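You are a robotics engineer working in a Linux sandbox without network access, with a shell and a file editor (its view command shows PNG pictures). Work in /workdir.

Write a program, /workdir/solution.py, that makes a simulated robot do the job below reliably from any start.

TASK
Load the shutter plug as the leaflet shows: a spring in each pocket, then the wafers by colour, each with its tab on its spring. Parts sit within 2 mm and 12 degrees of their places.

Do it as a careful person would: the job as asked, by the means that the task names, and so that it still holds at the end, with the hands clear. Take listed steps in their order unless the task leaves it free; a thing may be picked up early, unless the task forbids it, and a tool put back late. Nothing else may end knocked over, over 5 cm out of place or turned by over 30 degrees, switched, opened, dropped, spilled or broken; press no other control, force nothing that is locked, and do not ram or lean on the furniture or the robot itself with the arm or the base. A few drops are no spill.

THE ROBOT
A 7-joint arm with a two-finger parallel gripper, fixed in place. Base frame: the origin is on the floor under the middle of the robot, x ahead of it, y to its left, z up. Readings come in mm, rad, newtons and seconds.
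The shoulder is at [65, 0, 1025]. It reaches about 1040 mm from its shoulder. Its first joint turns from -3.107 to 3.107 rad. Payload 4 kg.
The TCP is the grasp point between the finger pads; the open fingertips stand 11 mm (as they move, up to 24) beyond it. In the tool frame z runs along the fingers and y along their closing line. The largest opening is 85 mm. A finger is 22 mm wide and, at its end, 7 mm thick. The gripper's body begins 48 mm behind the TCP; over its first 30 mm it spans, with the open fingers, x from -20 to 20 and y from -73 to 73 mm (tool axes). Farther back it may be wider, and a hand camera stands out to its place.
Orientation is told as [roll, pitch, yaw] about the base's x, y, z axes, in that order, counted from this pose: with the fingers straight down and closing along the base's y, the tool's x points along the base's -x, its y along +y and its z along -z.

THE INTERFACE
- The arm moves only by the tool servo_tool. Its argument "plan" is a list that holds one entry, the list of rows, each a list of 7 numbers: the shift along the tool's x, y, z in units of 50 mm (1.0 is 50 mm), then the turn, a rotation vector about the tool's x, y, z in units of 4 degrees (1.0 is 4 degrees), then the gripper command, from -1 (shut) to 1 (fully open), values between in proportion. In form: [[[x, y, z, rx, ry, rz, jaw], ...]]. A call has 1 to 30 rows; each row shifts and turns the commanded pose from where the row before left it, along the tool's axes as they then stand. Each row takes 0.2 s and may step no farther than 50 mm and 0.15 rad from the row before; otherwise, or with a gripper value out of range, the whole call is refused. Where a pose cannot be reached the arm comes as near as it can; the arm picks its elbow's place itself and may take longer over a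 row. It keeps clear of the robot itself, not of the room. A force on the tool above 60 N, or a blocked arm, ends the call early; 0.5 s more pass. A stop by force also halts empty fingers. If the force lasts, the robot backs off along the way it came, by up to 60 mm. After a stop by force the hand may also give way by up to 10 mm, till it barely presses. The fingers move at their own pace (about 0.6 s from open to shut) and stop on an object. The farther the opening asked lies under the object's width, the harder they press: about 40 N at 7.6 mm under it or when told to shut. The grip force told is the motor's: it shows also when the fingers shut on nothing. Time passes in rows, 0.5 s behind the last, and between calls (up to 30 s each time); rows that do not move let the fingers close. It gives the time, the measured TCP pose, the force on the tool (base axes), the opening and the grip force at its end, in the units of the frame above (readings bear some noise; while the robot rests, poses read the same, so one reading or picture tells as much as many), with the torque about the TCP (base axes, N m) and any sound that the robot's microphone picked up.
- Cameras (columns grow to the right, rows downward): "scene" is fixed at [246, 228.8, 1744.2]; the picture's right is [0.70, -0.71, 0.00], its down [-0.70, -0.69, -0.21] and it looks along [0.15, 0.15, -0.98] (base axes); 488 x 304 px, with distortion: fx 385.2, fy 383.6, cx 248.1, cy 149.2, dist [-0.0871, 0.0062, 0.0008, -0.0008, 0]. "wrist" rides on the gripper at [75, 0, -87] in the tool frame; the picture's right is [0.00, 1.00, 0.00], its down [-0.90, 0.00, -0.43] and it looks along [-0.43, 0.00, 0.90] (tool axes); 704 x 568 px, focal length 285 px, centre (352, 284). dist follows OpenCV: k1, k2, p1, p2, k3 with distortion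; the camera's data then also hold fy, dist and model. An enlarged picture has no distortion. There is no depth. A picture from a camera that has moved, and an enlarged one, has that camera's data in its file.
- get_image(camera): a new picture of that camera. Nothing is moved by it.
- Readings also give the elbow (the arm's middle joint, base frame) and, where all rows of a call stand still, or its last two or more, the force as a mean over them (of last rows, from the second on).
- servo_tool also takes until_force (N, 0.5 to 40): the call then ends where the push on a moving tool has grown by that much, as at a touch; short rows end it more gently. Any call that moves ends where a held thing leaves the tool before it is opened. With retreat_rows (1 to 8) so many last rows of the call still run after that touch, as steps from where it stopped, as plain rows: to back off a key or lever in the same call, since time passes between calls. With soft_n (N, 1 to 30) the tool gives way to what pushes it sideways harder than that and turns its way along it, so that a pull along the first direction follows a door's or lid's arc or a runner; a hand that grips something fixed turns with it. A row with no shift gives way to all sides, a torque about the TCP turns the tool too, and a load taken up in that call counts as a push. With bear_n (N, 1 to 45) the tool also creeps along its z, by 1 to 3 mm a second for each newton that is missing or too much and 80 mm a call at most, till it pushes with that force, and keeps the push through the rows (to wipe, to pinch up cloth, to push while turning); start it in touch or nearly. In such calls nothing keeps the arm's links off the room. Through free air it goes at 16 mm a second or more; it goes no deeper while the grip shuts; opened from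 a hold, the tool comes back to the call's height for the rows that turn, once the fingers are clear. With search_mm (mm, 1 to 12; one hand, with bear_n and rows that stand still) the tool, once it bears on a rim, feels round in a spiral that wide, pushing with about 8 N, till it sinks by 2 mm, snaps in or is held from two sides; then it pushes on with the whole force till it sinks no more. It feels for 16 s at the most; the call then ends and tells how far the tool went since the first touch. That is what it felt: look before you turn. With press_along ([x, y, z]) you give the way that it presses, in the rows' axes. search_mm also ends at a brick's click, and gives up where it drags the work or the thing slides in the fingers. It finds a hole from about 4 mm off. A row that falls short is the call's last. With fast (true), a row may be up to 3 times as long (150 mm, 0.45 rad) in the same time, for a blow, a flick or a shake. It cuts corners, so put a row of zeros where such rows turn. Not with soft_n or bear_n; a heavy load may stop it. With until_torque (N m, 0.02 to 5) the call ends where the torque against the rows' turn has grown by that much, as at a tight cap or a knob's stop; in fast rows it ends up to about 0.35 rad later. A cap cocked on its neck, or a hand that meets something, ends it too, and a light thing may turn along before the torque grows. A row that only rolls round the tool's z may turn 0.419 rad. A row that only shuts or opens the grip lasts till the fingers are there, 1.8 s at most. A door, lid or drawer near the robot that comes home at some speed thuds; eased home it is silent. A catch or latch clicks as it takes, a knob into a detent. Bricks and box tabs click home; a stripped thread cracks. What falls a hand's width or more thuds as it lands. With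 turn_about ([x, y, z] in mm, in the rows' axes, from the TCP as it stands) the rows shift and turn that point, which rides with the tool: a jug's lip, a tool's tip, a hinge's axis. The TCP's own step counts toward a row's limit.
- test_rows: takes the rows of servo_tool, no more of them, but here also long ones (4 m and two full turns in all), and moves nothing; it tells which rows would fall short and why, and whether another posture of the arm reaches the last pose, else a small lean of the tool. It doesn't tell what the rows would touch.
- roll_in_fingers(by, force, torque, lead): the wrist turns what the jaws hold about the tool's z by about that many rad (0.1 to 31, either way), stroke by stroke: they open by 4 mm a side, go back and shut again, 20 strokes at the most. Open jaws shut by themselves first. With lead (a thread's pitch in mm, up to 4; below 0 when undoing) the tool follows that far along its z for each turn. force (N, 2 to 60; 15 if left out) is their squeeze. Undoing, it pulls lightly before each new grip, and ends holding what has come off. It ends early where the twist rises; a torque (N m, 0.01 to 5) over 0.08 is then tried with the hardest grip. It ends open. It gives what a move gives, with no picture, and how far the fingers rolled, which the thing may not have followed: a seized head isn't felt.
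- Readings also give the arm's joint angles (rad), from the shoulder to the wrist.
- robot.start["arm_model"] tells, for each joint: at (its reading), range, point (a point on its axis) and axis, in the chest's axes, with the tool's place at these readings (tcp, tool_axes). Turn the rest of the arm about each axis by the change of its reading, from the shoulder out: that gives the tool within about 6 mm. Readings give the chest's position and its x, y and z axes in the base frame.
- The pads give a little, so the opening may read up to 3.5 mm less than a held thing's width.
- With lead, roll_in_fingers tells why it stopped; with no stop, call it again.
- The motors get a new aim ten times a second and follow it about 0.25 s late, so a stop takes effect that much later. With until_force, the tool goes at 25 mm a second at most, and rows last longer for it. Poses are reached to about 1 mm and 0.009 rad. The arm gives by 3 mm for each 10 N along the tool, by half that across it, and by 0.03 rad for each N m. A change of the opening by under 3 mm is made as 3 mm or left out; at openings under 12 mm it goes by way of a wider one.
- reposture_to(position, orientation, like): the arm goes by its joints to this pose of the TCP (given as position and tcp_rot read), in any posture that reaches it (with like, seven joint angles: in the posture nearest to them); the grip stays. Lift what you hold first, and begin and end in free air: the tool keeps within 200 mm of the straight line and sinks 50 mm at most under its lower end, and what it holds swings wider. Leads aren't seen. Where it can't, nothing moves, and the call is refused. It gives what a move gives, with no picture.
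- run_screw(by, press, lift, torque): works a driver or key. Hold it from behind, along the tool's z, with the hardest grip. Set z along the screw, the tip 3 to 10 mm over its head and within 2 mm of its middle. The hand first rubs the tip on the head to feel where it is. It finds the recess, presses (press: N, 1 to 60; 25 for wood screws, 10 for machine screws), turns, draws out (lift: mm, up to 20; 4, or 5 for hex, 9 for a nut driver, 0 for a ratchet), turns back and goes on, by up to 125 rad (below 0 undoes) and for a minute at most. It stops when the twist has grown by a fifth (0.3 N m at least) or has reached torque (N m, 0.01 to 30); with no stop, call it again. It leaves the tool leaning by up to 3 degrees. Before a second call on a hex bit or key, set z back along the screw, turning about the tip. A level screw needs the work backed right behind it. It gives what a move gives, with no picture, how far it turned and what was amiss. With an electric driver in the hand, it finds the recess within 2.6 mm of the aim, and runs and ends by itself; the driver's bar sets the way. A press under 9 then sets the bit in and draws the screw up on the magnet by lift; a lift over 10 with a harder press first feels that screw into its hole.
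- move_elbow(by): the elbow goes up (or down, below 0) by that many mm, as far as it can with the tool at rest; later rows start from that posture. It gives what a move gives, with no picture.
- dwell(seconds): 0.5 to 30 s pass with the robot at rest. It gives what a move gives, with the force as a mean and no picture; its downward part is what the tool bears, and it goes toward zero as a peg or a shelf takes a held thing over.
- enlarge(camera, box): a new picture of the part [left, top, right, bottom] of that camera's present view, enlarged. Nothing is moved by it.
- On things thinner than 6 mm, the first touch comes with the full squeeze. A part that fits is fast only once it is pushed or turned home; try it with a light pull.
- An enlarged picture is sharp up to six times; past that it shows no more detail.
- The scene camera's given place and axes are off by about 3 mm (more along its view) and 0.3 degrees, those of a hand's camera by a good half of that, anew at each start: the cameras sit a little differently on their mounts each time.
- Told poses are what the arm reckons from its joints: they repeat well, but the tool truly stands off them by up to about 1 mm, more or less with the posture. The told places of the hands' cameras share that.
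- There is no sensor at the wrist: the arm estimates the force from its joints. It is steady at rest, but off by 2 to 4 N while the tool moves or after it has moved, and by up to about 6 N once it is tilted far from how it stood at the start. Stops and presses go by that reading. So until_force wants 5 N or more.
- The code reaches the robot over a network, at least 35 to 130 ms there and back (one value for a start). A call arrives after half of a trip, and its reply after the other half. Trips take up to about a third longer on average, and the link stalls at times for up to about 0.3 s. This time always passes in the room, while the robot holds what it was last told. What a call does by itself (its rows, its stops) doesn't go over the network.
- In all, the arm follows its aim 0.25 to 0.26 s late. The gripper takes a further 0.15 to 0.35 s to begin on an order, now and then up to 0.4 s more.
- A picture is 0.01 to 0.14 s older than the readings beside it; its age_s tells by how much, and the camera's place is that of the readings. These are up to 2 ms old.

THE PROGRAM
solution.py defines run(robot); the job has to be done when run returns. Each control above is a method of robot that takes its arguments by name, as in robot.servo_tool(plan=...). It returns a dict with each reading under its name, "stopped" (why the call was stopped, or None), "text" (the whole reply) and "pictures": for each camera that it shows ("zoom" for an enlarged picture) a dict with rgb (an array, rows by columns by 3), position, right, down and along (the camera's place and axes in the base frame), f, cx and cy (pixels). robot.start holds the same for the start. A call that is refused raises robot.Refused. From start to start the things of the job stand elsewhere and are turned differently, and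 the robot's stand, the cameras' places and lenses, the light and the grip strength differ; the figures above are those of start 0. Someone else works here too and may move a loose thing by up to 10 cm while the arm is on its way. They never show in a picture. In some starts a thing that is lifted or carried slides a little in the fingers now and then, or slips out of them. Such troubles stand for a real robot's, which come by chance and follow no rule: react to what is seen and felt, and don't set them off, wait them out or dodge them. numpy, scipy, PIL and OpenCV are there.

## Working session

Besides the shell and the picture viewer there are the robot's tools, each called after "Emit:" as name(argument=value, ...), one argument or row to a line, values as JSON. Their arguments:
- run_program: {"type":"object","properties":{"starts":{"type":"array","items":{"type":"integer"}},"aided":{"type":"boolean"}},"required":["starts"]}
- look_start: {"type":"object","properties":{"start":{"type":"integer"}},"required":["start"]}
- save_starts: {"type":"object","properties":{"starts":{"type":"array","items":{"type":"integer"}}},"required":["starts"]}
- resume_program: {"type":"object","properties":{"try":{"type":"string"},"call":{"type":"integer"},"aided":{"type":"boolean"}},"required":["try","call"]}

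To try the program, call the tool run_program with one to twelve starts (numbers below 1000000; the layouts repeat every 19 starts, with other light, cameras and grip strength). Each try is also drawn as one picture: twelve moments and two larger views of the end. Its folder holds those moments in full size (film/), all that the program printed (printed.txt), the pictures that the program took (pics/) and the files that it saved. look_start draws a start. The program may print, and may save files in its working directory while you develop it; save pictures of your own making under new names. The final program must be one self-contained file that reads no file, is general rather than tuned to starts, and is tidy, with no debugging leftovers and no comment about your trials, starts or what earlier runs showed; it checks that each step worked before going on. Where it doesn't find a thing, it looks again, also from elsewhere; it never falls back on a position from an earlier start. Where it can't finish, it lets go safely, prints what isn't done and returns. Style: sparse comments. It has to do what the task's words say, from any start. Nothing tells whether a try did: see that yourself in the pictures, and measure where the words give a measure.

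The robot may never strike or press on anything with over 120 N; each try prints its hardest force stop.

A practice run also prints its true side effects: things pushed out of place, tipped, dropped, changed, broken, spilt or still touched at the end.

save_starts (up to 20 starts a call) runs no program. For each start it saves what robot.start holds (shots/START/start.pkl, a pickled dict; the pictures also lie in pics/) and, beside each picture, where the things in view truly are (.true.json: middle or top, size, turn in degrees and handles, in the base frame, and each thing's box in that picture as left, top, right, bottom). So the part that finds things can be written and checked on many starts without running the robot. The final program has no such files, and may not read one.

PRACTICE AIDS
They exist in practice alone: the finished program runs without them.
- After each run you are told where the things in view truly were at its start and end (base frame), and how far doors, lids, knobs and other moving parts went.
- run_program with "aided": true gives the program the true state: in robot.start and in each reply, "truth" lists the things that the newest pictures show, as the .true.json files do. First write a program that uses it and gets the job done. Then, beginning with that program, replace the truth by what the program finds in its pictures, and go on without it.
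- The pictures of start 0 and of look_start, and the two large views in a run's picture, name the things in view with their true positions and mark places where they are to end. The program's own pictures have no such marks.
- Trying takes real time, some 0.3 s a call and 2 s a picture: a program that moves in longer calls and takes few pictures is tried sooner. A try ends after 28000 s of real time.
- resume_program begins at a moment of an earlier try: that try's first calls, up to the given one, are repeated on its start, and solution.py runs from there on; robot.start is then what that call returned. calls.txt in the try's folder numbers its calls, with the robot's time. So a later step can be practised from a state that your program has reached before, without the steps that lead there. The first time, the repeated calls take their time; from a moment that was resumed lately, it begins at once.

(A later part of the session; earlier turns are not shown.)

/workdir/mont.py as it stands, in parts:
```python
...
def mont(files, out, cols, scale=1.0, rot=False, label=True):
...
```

View /tmp/m.png

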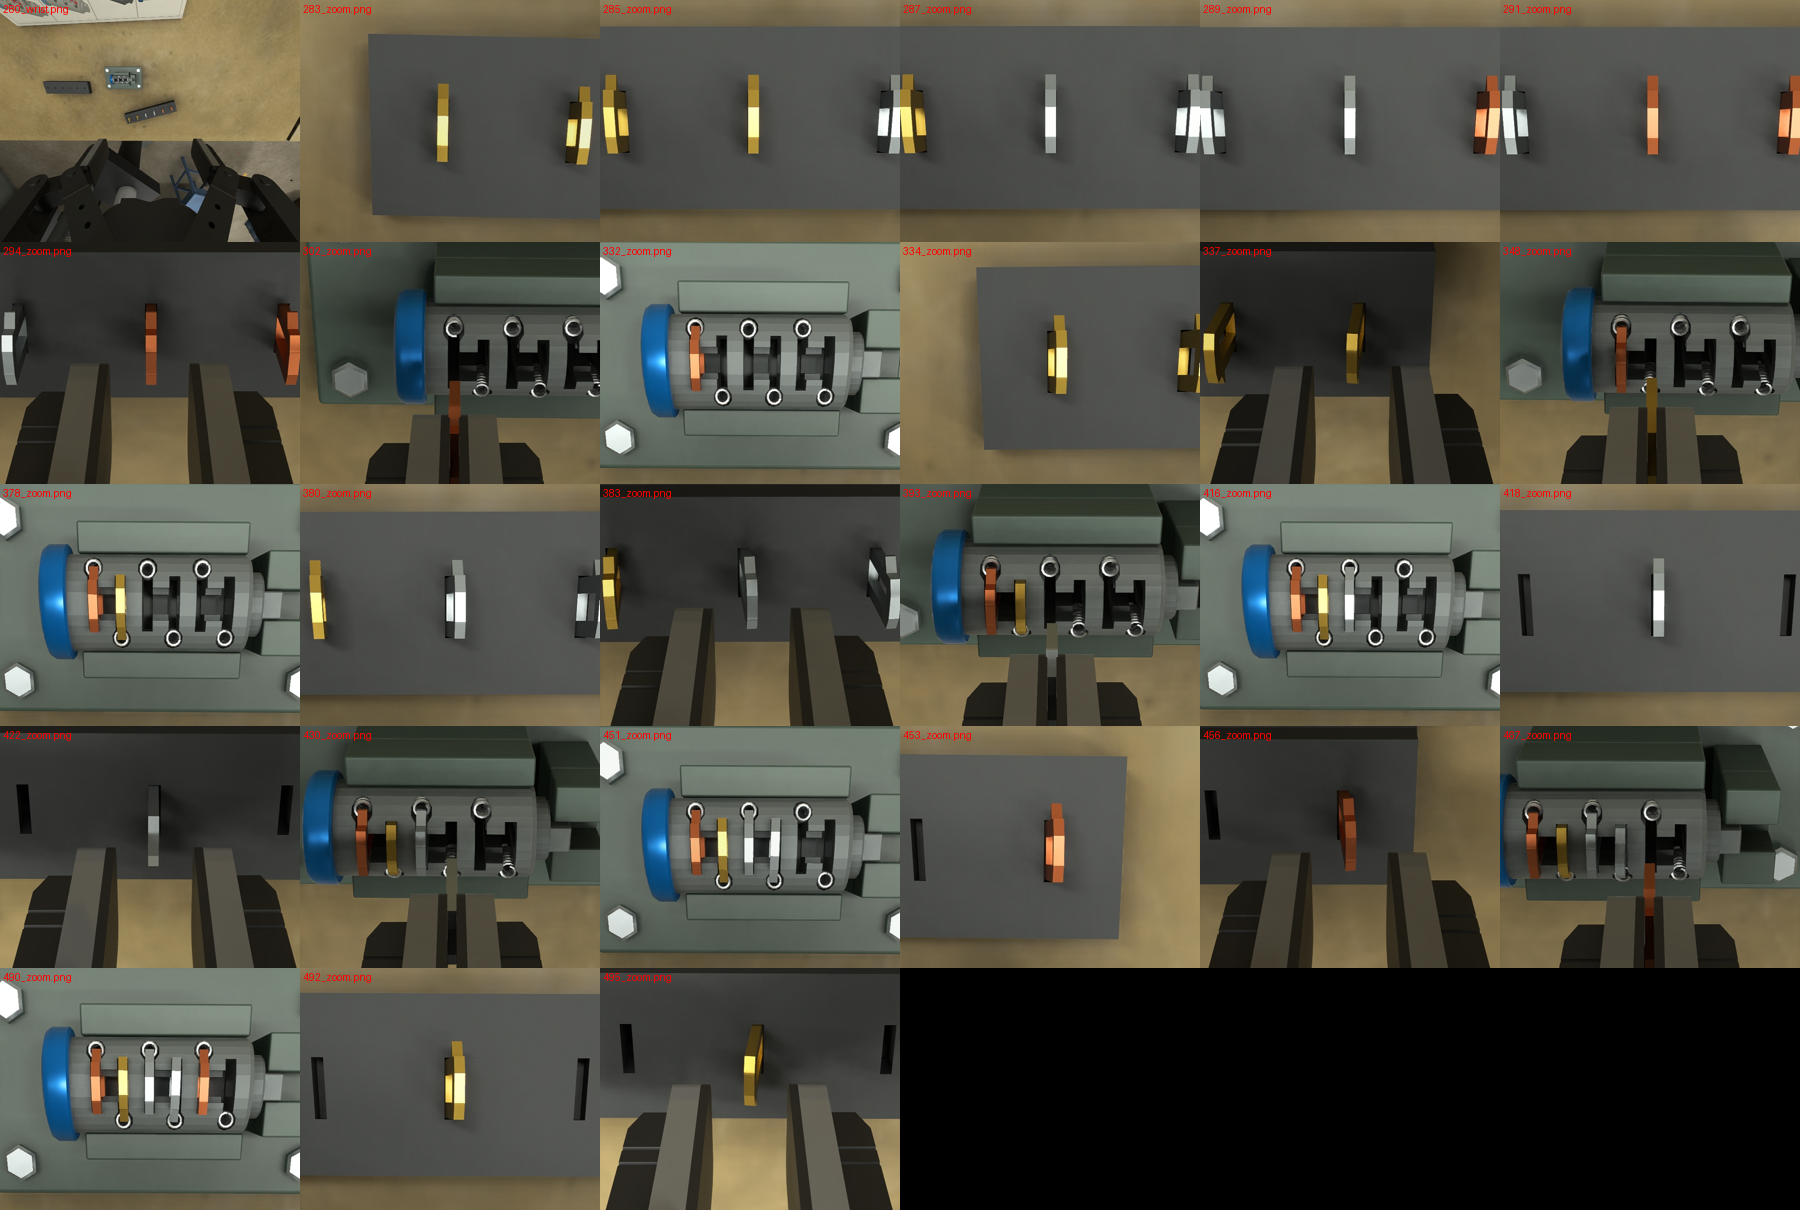

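Emit:
run_program(
  starts=[9024,9025,9026,9027,9028,9029,9030,9031,9032,9033,9034,9035],
)

```text
start 9024: the program ran to its end; ended at 895 s after 541 calls; force stops 0; side effects: none; picture: runs/093_start9024/film.png
truly, at the start (base frame, mm): 
truly, at the end (base frame, mm): wafer spring middle [465.0, 478.0, 778.0], turned 144.0 degrees; copper wafer middle [467.0, 489.0, 778.0], turned -45.0 degrees; wafer spring middle [447.0, 496.0, 778.0], turned 173.0 degrees; brass wafer middle [470.0, 483.0, 778.0], turned 136.0 degrees; wafer spring middle [472.0, 494.0, 778.0], turned 150.0 degrees; steel wafer middle [461.0, 492.0, 778.0], turned 135.0 degrees; wafer spring middle [453.0, 513.0, 778.0], turned -152.0 degrees; steel wafer middle [458.0, 499.0, 778.0], turned -45.0 degrees; wafer spring middle [463.0, 503.0, 778.0], turned 120.0 degrees; copper wafer middle [449.0, 508.0, 778.0], turned -45.0 degrees; wafer spring middle [456.0, 488.0, 778.0], turned -34.0 degrees; brass wafer middle [452.0, 501.0, 778.0], turned 135.0 degrees; shutter plug middle [459.0, 495.0, 776.0], turned -45.0 degrees; wafer holder middle [506.0, 306.0, 749.0], turned -28.0 degrees; spring holder middle [318.0, 594.0, 750.0], turned -45.0 degrees; leaflet middle [706.0, 607.0, 873.0], turned -58.0 degrees
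Trying again: stopped in row 12: the held thing left the tool; the commanded pose is now the measured one
Trying again: stopped in row 3: the held thing left the tool; the commanded pose is now the measured one
Done: six springs and six wafers are in.

start 9025: the program ran to its end; ended at 670 s after 408 calls; force stops 0; side effects: none; picture: runs/093_start9025/film.png
truly, at the start (base frame, mm): brass wafer middle [585.0, 278.0, 763.0], turned -56.0 degrees; steel wafer middle [617.0, 232.0, 763.0], turned -56.0 degrees; steel wafer middle [601.0, 255.0, 763.0], turned -56.0 degrees; copper wafer middle [632.0, 209.0, 763.0], turned -56.0 degrees; brass wafer middle [570.0, 302.0, 763.0], turned -56.0 degrees; wafer holder middle [608.0, 243.0, 749.0], turned -56.0 degrees
truly, at the end (base frame, mm): wafer spring middle [457.0, 416.0, 778.0], turned -94.0 degrees; copper wafer middle [468.0, 418.0, 778.0], turned -45.0 degrees; wafer spring middle [466.0, 407.0, 778.0], turned 147.0 degrees; brass wafer middle [470.0, 412.0, 779.0], turned 135.0 degrees; wafer spring middle [447.0, 425.0, 778.0], turned -177.0 degrees; steel wafer middle [461.0, 421.0, 778.0], turned 135.0 degrees; wafer spring middle [454.0, 441.0, 778.0], turned 92.0 degrees; steel wafer middle [459.0, 427.0, 778.0], turned -45.0 degrees; wafer spring middle [473.0, 423.0, 778.0], turned -71.0 degrees; copper wafer middle [449.0, 437.0, 778.0], turned -45.0 degrees; wafer spring middle [463.0, 432.0, 778.0], turned 140.0 degrees; brass wafer middle [452.0, 430.0, 778.0], turned 135.0 degrees; shutter plug middle [460.0, 424.0, 776.0], turned -45.0 degrees; wafer holder middle [607.0, 243.0, 749.0], turned -56.0 degrees; spring holder middle [318.0, 523.0, 750.0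], turned -45.0 degrees; leaflet middle [679.0, 510.0, 873.0], turned -48.0 degrees
Done: six springs and six wafers are in.

start 9026: the program ran to its end; ended at 1124 s after 668 calls; force stops 0; side effects: none; picture: runs/093_start9026/film.png
truly, at the start (base frame, mm): copper wafer middle [538.0, 178.0, 763.0], turned -65.0 degrees; brass wafer middle [490.0, 280.0, 763.0], turned -65.0 degrees; steel wafer middle [514.0, 229.0, 763.0], turned -65.0 degrees; steel wafer middle [502.0, 254.0, 763.0], turned -65.0 degrees; wafer spring middle [336.0, 443.0, 746.0], turned 169.0 degrees; copper wafer middle [526.0, 204.0, 763.0], turned -65.0 degrees; wafer spring middle [379.0, 397.0, 746.0], turned -85.0 degrees; brass wafer middle [478.0, 305.0, 763.0], turned -65.0 degrees; wafer holder middle [507.0, 241.0, 749.0], turned -65.0 degrees; shutter plug middle [460.0, 424.0, 776.0], turned -45.0 degrees
truly, at the end (base frame, mm): wafer spring middle [463.0, 433.0, 778.0], turned -120.0 degrees; copper wafer middle [467.0, 419.0, 778.0], turned -44.0 degrees; wafer spring middle [466.0, 407.0, 778.0], turned -120.0 degrees; brass wafer middle [470.0, 412.0, 778.0], turned 135.0 degrees; wafer spring middle [472.0, 423.0, 778.0], turned -90.0 degrees; steel wafer middle [461.0, 421.0, 778.0], turned 135.0 degrees; wafer spring middle [453.0, 442.0, 778.0], turned -176.0 degrees; steel wafer middle [458.0, 428.0, 778.0], turned -45.0 degrees; wafer spring middle [456.0, 417.0, 778.0], turned -168.0 degrees; copper wafer middle [449.0, 437.0, 778.0], turned -45.0 degrees; wafer spring middle [447.0, 426.0, 778.0], turned -90.0 degrees; brass wafer middle [452.0, 431.0, 778.0], turned 135.0 degrees; shutter plug middle [460.0, 424.0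, 776.0], turned -45.0 degrees; wafer holder middle [507.0, 241.0, 749.0], turned -65.0 degrees; spring holder middle [318.0, 523.0, 750.0], turned -45.0 degrees; leaflet middle [656.0, 551.0, 873.0], turned -28.0 degrees
Trying again: stopped in row 1: the held thing left the tool; the commanded pose is now the measured one
Trying again: stopped in row 4: the held thing left the tool; the commanded pose is now the measured one
Done: six springs and six wafers are in.

start 9027: the program ran to its end; ended at 684 s after 405 calls; force stops 0; side effects: none; picture: runs/093_start9027/film.png
truly, at the start (base frame, mm): wafer spring middle [332.0, 518.0, 746.0], turned -1.0 degrees; wafer spring middle [423.0, 559.0, 746.0], turned -174.0 degrees; wafer spring middle [346.0, 486.0, 746.0], turned 57.0 degrees; shutter plug middle [495.0, 460.0, 776.0], turned -45.0 degrees; wafer holder middle [656.0, 334.0, 749.0], turned -68.0 degrees
truly, at the end (base frame, mm): wafer spring middle [507.0, 459.0, 778.0], turned 121.0 degrees; copper wafer middle [502.0, 454.0, 778.0], turned -45.0 degrees; wafer spring middle [482.0, 461.0, 778.0], turned -160.0 degrees; brass wafer middle [505.0, 447.0, 778.0], turned 135.0 degrees; wafer spring middle [501.0, 442.0, 778.0], turned 0.0 degrees; steel wafer middle [496.0, 457.0, 778.0], turned 135.0 degrees; wafer spring middle [498.0, 468.0, 778.0], turned -108.0 degrees; steel wafer middle [493.0, 463.0, 779.0], turned -45.0 degrees; wafer spring middle [489.0, 477.0, 778.0], turned -180.0 degrees; copper wafer middle [484.0, 472.0, 778.0], turned -45.0 degrees; wafer spring middle [491.0, 452.0, 778.0], turned 62.0 degrees; brass wafer middle [487.0, 466.0, 778.0], turned 135.0 degrees; shutter plug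 middle [495.0, 459.0, 776.0], turned -45.0 degrees; wafer holder middle [655.0, 334.0, 749.0], turned -68.0 degrees; spring holder middle [354.0, 559.0, 750.0], turned -45.0 degrees
Done: six springs and six wafers are in.

start 9028: the program ran to its end; ended at 804 s after 520 calls; force stops 0; side effects: none; picture: runs/093_start9028/film.png
truly, at the start (base frame, mm): 
truly, at the end (base frame, mm): wafer spring middle [518.0, 355.0, 778.0], turned -29.0 degrees; copper wafer middle [538.0, 348.0, 779.0], turned -46.0 degrees; wafer spring middle [542.0, 353.0, 778.0], turned -114.0 degrees; brass wafer middle [540.0, 342.0, 778.0], turned 135.0 degrees; wafer spring middle [533.0, 362.0, 778.0], turned 62.0 degrees; steel wafer middle [531.0, 351.0, 778.0], turned 135.0 degrees; wafer spring middle [536.0, 337.0, 778.0], turned 147.0 degrees; steel wafer middle [529.0, 357.0, 778.0], turned -45.0 degrees; wafer spring middle [527.0, 346.0, 778.0], turned -53.0 degrees; copper wafer middle [519.0, 366.0, 778.0], turned -45.0 degrees; wafer spring middle [524.0, 371.0, 778.0], turned -36.0 degrees; brass wafer middle [522.0, 360.0, 778.0], turned 135.0 degrees; wafer holder middle [536.0, 216.0, 749.0], turned -26.0 degrees; shutter plug middle [530.0, 354.0, 776.0], turned -45.0 degrees; spring holder middle [389.0, 453.0, 750.0], turned -45.0 degrees; leaflet middle [634.0, 573.0, 873.0], turned -52.0 degrees
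Trying again: stopped in row 3: the held thing left the tool; the commanded pose is now the measured one
Trying again: stopped in row 3: the held thing left the tool; the commanded pose is now the measured one
Done: six springs and six wafers are in.

start 9029: the program ran to its end; ended at 703 s after 414 calls; force stops 0; side effects: none; picture: runs/093_start9029/film.png
truly, at the start (base frame, mm): spring holder middle [305.0, 450.0, 750.0], turned -47.0 degrees; shutter plug middle [460.0, 354.0, 776.0], turned -45.0 degrees
truly, at the end (base frame, mm): wafer spring middle [472.0, 353.0, 778.0], turned 121.0 degrees; copper wafer middle [467.0, 348.0, 778.0], turned -45.0 degrees; wafer spring middle [463.0, 361.0, 778.0], turned -158.0 degrees; brass wafer middle [470.0, 341.0, 779.0], turned 136.0 degrees; wafer spring middle [454.0, 371.0, 778.0], turned -119.0 degrees; steel wafer middle [461.0, 351.0, 778.0], turned 135.0 degrees; wafer spring middle [447.0, 355.0, 778.0], turned 151.0 degrees; steel wafer middle [458.0, 357.0, 778.0], turned -44.0 degrees; wafer spring middle [465.0, 337.0, 778.0], turned 88.0 degrees; copper wafer middle [449.0, 366.0, 778.0], turned -44.0 degrees; wafer spring middle [456.0, 346.0, 778.0], turned -101.0 degrees; brass wafer middle [452.0, 360.0, 778.0], turned 136.0 degrees; wafer holder middle [442.0, 195.0, 749.0], turned -44.0 degrees; shutter plug middle [460.0, 353.0, 776.0], turned -44.0 degrees; leaflet middle [559.0, 499.0, 873.0], turned -59.0 degrees; spring holder middle [305.0, 450.0, 750.0], turned -47.0 degrees
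Done: six springs and six wafers are in.

start 9030: the program ran to its end; ended at 1063 s after 631 calls; force stops 0; side effects: none; picture: runs/093_start9030/film.png
truly, at the start (base frame, mm): brass wafer middle [593.0, 322.0, 763.0], turned -23.0 degrees; steel wafer middle [645.0, 300.0, 763.0], turned -23.0 degrees; steel wafer middle [619.0, 311.0, 763.0], turned -23.0 degrees; brass wafer middle [568.0, 333.0, 763.0], turned -23.0 degrees; wafer holder middle [632.0, 305.0, 749.0], turned -23.0 degrees
truly, at the end (base frame, mm): wafer spring middle [569.0, 467.0, 778.0], turned 1.0 degrees; copper wafer middle [574.0, 454.0, 778.0], turned -44.0 degrees; wafer spring middle [572.0, 442.0, 778.0], turned 175.0 degrees; brass wafer middle [576.0, 447.0, 779.0], turned 136.0 degrees; wafer spring middle [562.0, 452.0, 778.0], turned 31.0 degrees; steel wafer middle [567.0, 456.0, 778.0], turned 136.0 degrees; wafer spring middle [553.0, 461.0, 778.0], turned 133.0 degrees; steel wafer middle [565.0, 463.0, 778.0], turned -44.0 degrees; wafer spring middle [560.0, 476.0, 778.0], turned 28.0 degrees; copper wafer middle [555.0, 472.0, 778.0], turned -44.0 degrees; wafer spring middle [578.0, 458.0, 778.0], turned 62.0 degrees; brass wafer middle [558.0, 465.0, 778.0], turned 136.0 degrees; shutter plug middle [566.0, 459.0, 776.0], turned -44.0 degrees; wafer holder middle [631.0, 305.0, 749.0], turned -23.0 degrees; spring holder middle [424.0, 559.0, 750.0], turned -45.0 degrees
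Trying again: stopped in row 3: the held thing left the tool; the commanded pose is now the measured one
Done: six springs and six wafers are in.

start 9031: the program ran to its end; ended at 695 s after 428 calls; force stops 0; side effects: none; picture: runs/093_start9031/film.png
truly, at the start (base frame, mm): wafer spring middle [404.0, 448.0, 746.0], turned 2.0 degrees; copper wafer middle [577.0, 134.0, 763.0], turned -61.0 degrees; wafer spring middle [478.0, 516.0, 746.0], turned 160.0 degrees; steel wafer middle [550.0, 183.0, 763.0], turned -61.0 degrees; steel wafer middle [536.0, 207.0, 763.0], turned -61.0 degrees; copper wafer middle [564.0, 159.0, 763.0], turned -61.0 degrees; brass wafer middle [509.0, 256.0, 763.0], turned -61.0 degrees; wafer holder middle [542.0, 194.0, 749.0], turned -61.0 degrees; shutter plug middle [601.0, 354.0, 776.0], turned -45.0 degrees; spring holder middle [460.0, 453.0, 750.0], turned -45.0 degrees
truly, at the end (base frame, mm): wafer spring middle [607.0, 337.0, 778.0], turned 0.0 degrees; copper wafer middle [609.0, 348.0, 778.0], turned -45.0 degrees; wafer spring middle [598.0, 346.0, 778.0], turned 158.0 degrees; brass wafer middle [611.0, 341.0, 779.0], turned 135.0 degrees; wafer spring middle [604.0, 361.0, 778.0], turned -61.0 degrees; steel wafer middle [602.0, 351.0, 778.0], turned 135.0 degrees; wafer spring middle [613.0, 353.0, 778.0], turned -21.0 degrees; steel wafer middle [599.0, 357.0, 778.0], turned -45.0 degrees; wafer spring middle [595.0, 371.0, 778.0], turned 20.0 degrees; copper wafer middle [590.0, 366.0, 778.0], turned -45.0 degrees; wafer spring middle [588.0, 355.0, 778.0], turned 42.0 degrees; brass wafer middle [593.0, 360.0, 778.0], turned 135.0 degrees; wafer holder middle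 [542.0, 194.0, 749.0], turned -61.0 degrees; shutter plug middle [601.0, 353.0, 776.0], turned -45.0 degrees; spring holder middle [460.0, 453.0, 750.0], turned -45.0 degrees
Done: six springs and six wafers are in.

start 9032: the program ran to its end; ended at 880 s after 515 calls; force stops 0; side effects: none; picture: runs/093_start9032/film.png
truly, at the start (base frame, mm): copper wafer middle [476.0, 252.0, 763.0], turned -48.0 degrees; brass wafer middle [401.0, 335.0, 763.0], turned -48.0 degrees; steel wafer middle [438.0, 293.0, 763.0], turned -48.0 degrees; steel wafer middle [420.0, 314.0, 763.0], turned -48.0 degrees; copper wafer middle [457.0, 272.0, 763.0], turned -48.0 degrees; brass wafer middle [382.0, 356.0, 763.0], turned -48.0 degrees
truly, at the end (base frame, mm): wafer spring middle [481.0, 462.0, 778.0], turned 128.0 degrees; copper wafer middle [502.0, 455.0, 778.0], turned -45.0 degrees; wafer spring middle [490.0, 452.0, 778.0], turned 112.0 degrees; brass wafer middle [504.0, 448.0, 778.0], turned 135.0 degrees; wafer spring middle [507.0, 459.0, 778.0], turned 179.0 degrees; steel wafer middle [495.0, 457.0, 778.0], turned 135.0 degrees; wafer spring middle [497.0, 468.0, 778.0], turned -34.0 degrees; steel wafer middle [493.0, 464.0, 778.0], turned -45.0 degrees; wafer spring middle [500.0, 443.0, 778.0], turned 60.0 degrees; copper wafer middle [483.0, 473.0, 778.0], turned -45.0 degrees; wafer spring middle [488.0, 477.0, 778.0], turned 23.0 degrees; brass wafer middle [486.0, 467.0, 778.0], turned 135.0 degrees; wafer holder middle [428.0, 302.0, 749.0], turned -48.0 degrees; shutter plug middle [494.0, 460.0, 776.0], turned -45.0 degrees; leaflet middle [669.0, 514.0, 873.0], turned -38.0 degrees; spring holder middle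 [354.0, 559.0, 750.0], turned -45.0 degrees
Trying again: stopped in row 1: the held thing left the tool; the commanded pose is now the measured one
Trying again: stopped in row 3: the held thing left the tool; the commanded pose is now the measured one
Done: six springs and six wafers are in.

start 9033: the program ran to its end; ended at 806 s after 493 calls; force stops 0; side effects: none; picture: runs/093_start9033/film.png
truly, at the start (base frame, mm): brass wafer middle [512.0, 342.0, 763.0], turned -13.0 degrees; wafer spring middle [316.0, 547.0, 746.0], turned -65.0 degrees; steel wafer middle [567.0, 329.0, 763.0], turned -13.0 degrees; steel wafer middle [539.0, 336.0, 763.0], turned -13.0 degrees; brass wafer middle [485.0, 348.0, 763.0], turned -13.0 degrees; wafer holder middle [553.0, 331.0, 749.0], turned -13.0 degrees; spring holder middle [388.0, 405.0, 750.0], turned -34.0 degrees; shutter plug middle [530.0, 495.0, 776.0], turned -45.0 degrees
truly, at the end (base frame, mm): wafer spring middle [524.0, 513.0, 778.0], turned 120.0 degrees; copper wafer middle [538.0, 489.0, 778.0], turned -45.0 degrees; wafer spring middle [536.0, 479.0, 778.0], turned 141.0 degrees; brass wafer middle [541.0, 483.0, 779.0], turned 136.0 degrees; wafer spring middle [533.0, 503.0, 778.0], turned -63.0 degrees; steel wafer middle [531.0, 492.0, 778.0], turned 134.0 degrees; wafer spring middle [542.0, 494.0, 778.0], turned 72.0 degrees; steel wafer middle [529.0, 499.0, 778.0], turned -45.0 degrees; wafer spring middle [518.0, 497.0, 778.0], turned 162.0 degrees; copper wafer middle [519.0, 508.0, 778.0], turned -45.0 degrees; wafer spring middle [527.0, 487.0, 778.0], turned -90.0 degrees; brass wafer middle [522.0, 501.0, 778.0], turned 135.0 degrees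; wafer holder middle [553.0, 331.0, 749.0], turned -13.0 degrees; shutter plug middle [530.0, 495.0, 776.0], turned -45.0 degrees; spring holder middle [388.0, 405.0, 750.0], turned -34.0 degrees; leaflet middle [622.0, 702.0, 873.0], turned -55.0 degrees
Done: six springs and six wafers are in.

start 9034: the program ran to its end; ended at 720 s after 427 calls; force stops 0; side effects: none; picture: runs/093_start9034/film.png
truly, at the start (base frame, mm): copper wafer middle [546.0, 269.0, 763.0], turned -39.0 degrees; brass wafer middle [458.0, 339.0, 763.0], turned -39.0 degrees; steel wafer middle [502.0, 304.0, 763.0], turned -39.0 degrees; steel wafer middle [480.0, 321.0, 763.0], turned -39.0 degrees; copper wafer middle [524.0, 286.0, 763.0], turned -39.0 degrees; brass wafer middle [437.0, 356.0, 763.0], turned -39.0 degrees; spring holder middle [354.0, 559.0, 750.0], turned -45.0 degrees; shutter plug middle [495.0, 460.0, 776.0], turned -45.0 degrees
truly, at the end (base frame, mm): wafer spring middle [507.0, 459.0, 778.0], turned 124.0 degrees; copper wafer middle [502.0, 454.0, 778.0], turned -45.0 degrees; wafer spring middle [482.0, 461.0, 778.0], turned -60.0 degrees; brass wafer middle [505.0, 447.0, 778.0], turned 136.0 degrees; wafer spring middle [500.0, 443.0, 778.0], turned -60.0 degrees; steel wafer middle [496.0, 457.0, 778.0], turned 135.0 degrees; wafer spring middle [492.0, 452.0, 778.0], turned -120.0 degrees; steel wafer middle [493.0, 463.0, 778.0], turned -45.0 degrees; wafer spring middle [498.0, 468.0, 778.0], turned -93.0 degrees; copper wafer middle [484.0, 472.0, 778.0], turned -45.0 degrees; wafer spring middle [489.0, 477.0, 778.0], turned -43.0 degrees; brass wafer middle [487.0, 466.0, 778.0], turned 135.0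 degrees; wafer holder middle [490.0, 311.0, 749.0], turned -39.0 degrees; shutter plug middle [495.0, 459.0, 776.0], turned -45.0 degrees; spring holder middle [354.0, 559.0, 750.0], turned -45.0 degrees
Done: six springs and six wafers are in.

start 9035: the program ran to its end; ended at 903 s after 557 calls; force stops 0; side effects: none; picture: runs/093_start9035/film.png
truly, at the start (base frame, mm): copper wafer middle [697.0, 199.0, 763.0], turned -42.0 degrees; brass wafer middle [614.0, 275.0, 763.0], turned -42.0 degrees; steel wafer middle [655.0, 237.0, 763.0], turned -42.0 degrees; steel wafer middle [635.0, 256.0, 763.0], turned -42.0 degrees; copper wafer middle [676.0, 218.0, 763.0], turned -42.0 degrees; brass wafer middle [593.0, 293.0, 763.0], turned -42.0 degrees; shutter plug middle [495.0, 389.0, 776.0], turned -45.0 degrees; spring holder middle [354.0, 488.0, 750.0], turned -45.0 degrees; leaflet middle [597.0, 523.0, 873.0], turned -48.0 degrees; wafer holder middle [644.0, 245.0, 749.0], turned -42.0 degrees
truly, at the end (base frame, mm): wafer spring middle [507.0, 388.0, 778.0], turned 26.0 degrees; copper wafer middle [502.0, 383.0, 778.0], turned -45.0 degrees; wafer spring middle [498.0, 397.0, 778.0], turned -47.0 degrees; brass wafer middle [505.0, 377.0, 778.0], turned 135.0 degrees; wafer spring middle [482.0, 391.0, 778.0], turned 30.0 degrees; steel wafer middle [496.0, 386.0, 778.0], turned 136.0 degrees; wafer spring middle [501.0, 372.0, 778.0], turned 176.0 degrees; steel wafer middle [493.0, 393.0, 778.0], turned -45.0 degrees; wafer spring middle [491.0, 382.0, 778.0], turned 29.0 degrees; copper wafer middle [484.0, 402.0, 778.0], turned -45.0 degrees; wafer spring middle [489.0, 407.0, 778.0], turned 75.0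 degrees; brass wafer middle [487.0, 395.0, 778.0], turned 135.0 degrees; shutter plug middle [495.0, 389.0, 776.0], turned -45.0 degrees; wafer holder middle [646.0, 243.0, 749.0], turned -42.0 degrees; leaflet middle [597.0, 523.0, 873.0], turned -48.0 degrees; spring holder middle [354.0, 488.0, 750.0], turned -45.0 degrees
Trying again: stopped in row 5: the held thing left the tool; the commanded pose is now the measured one
Done: six springs and six wafers are in.
```

```bash
cd /workdir && python3 -c "
import glob, mont, cv2
fs=[sorted(glob.glob(d+'/pics/*zoom*.png'))[-2] for d in sorted(glob.glob('runs/093_*'))]
ims=[]
for f in fs:
    i=cv2.imread(f); cv2.putText(i,f.split('/')[1][-4:],(5,40),0,1.2,(0,255,255),2); ims.append(i)
mont.mont(ims,'/tmp/m.png',4,0.6)
"; cat runs/09[123]_*/printed.txt | sed 's/stopped in row [0-9]*: //' | sort | uniq -c
echo slips in tries: $(grep -l "left the tool" runs/09[123]_*/printed.txt | wc -l); echo missed grips in tries: $(grep -l "do not hold" runs/09[123]_*/printed.txt | wc -l)
cmp solution.py final_091.py && cmp solution.py runs/093_start9035/solution.py && echo same; grep -nE "^\s*#" solution.py; grep -nE "open\(|imread|pickle|imwrite|np\.load" solution.py
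```

```text
     36 Done: six springs and six wafers are in.
      3 Trying again: the fingers do not hold the part
      3 Trying again: the fingers do not hold the wafer
     18 Trying again: the held thing left the tool; the commanded pose is now the measured one
      1 Trying again: the wafer is not where it was
slips in tries: 10
missed grips in tries: 2
same
495:    # The tab shifts the outline toward one edge of the rack.
723:            # Turn the way round that keeps the last joint in its range.
1189:        # A spring that is not held by its ends may turn square between the fingers.
1231:        # The pads have to cover the spring's middle, or they squeeze it out.
1462:                # A wafer that seems to lie a little under its support lies on it.
1488:        # Above its tip a finger grows thicker.
1512:                # The narrow ends slip from under the fingertips unless these reach well past them.
1677:                # It stands on the spring: a stroke sets that upright, and the next try keeps farther from it.
1700:            # Drawing its top toward the tab levers its foot off the pocket's floor.
```

View /tmp/m.png

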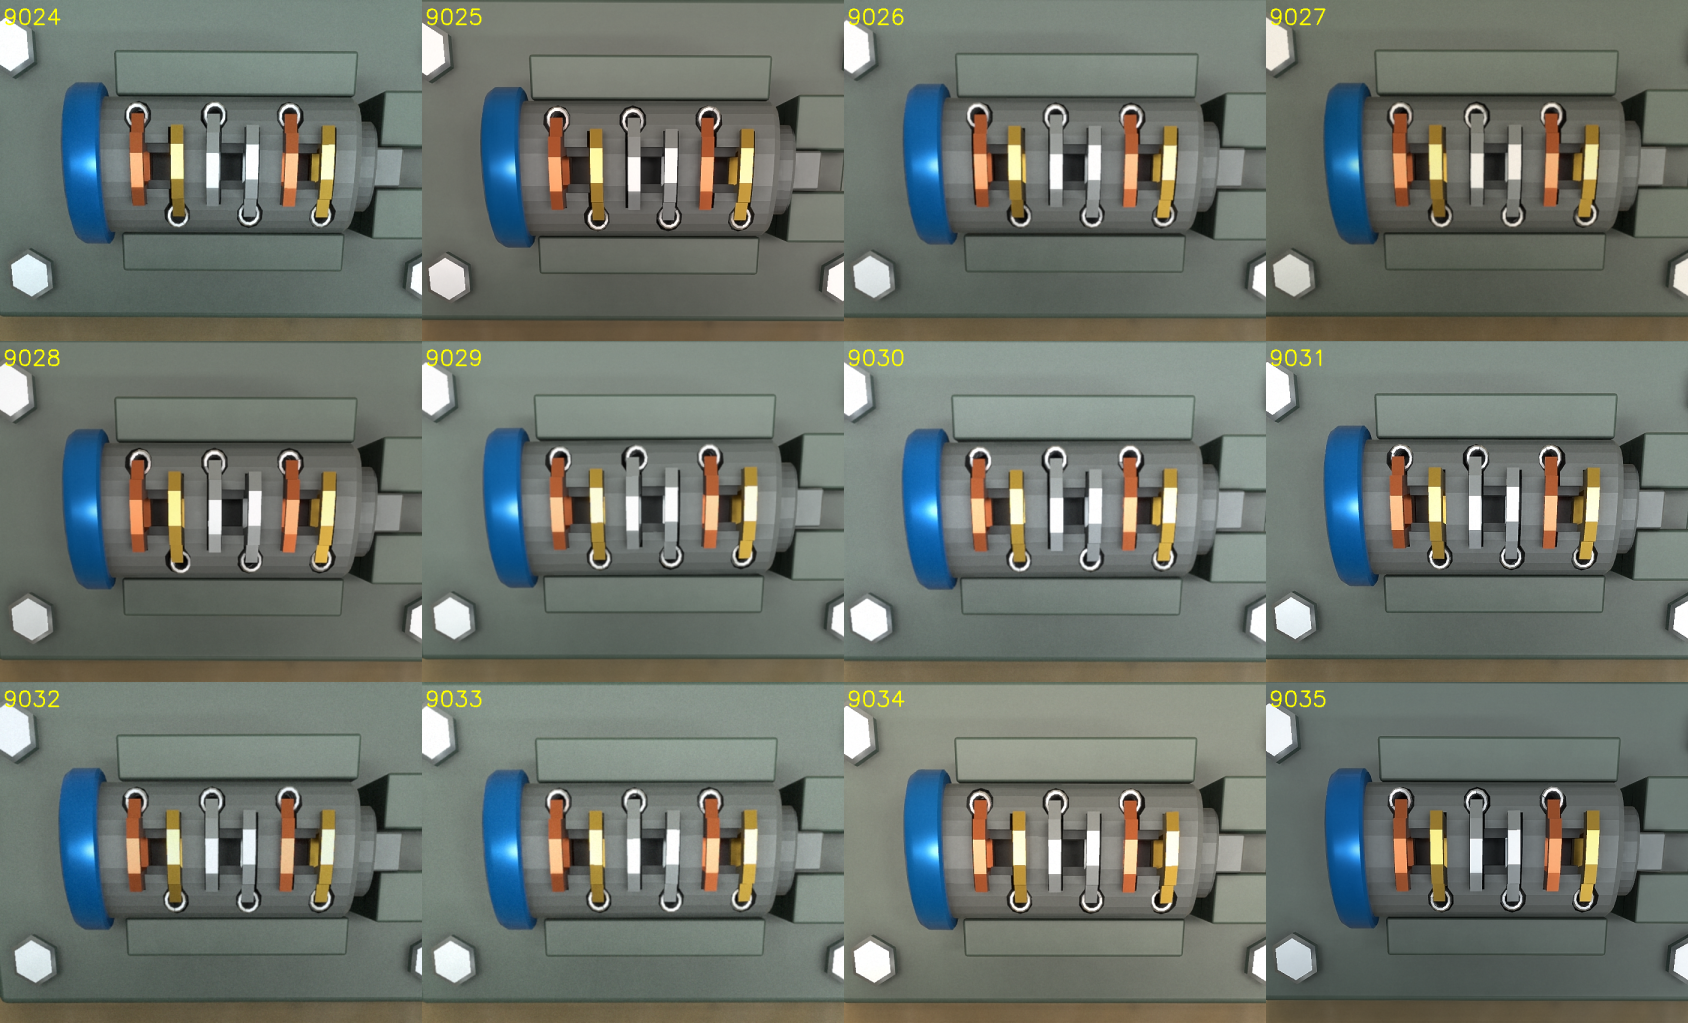

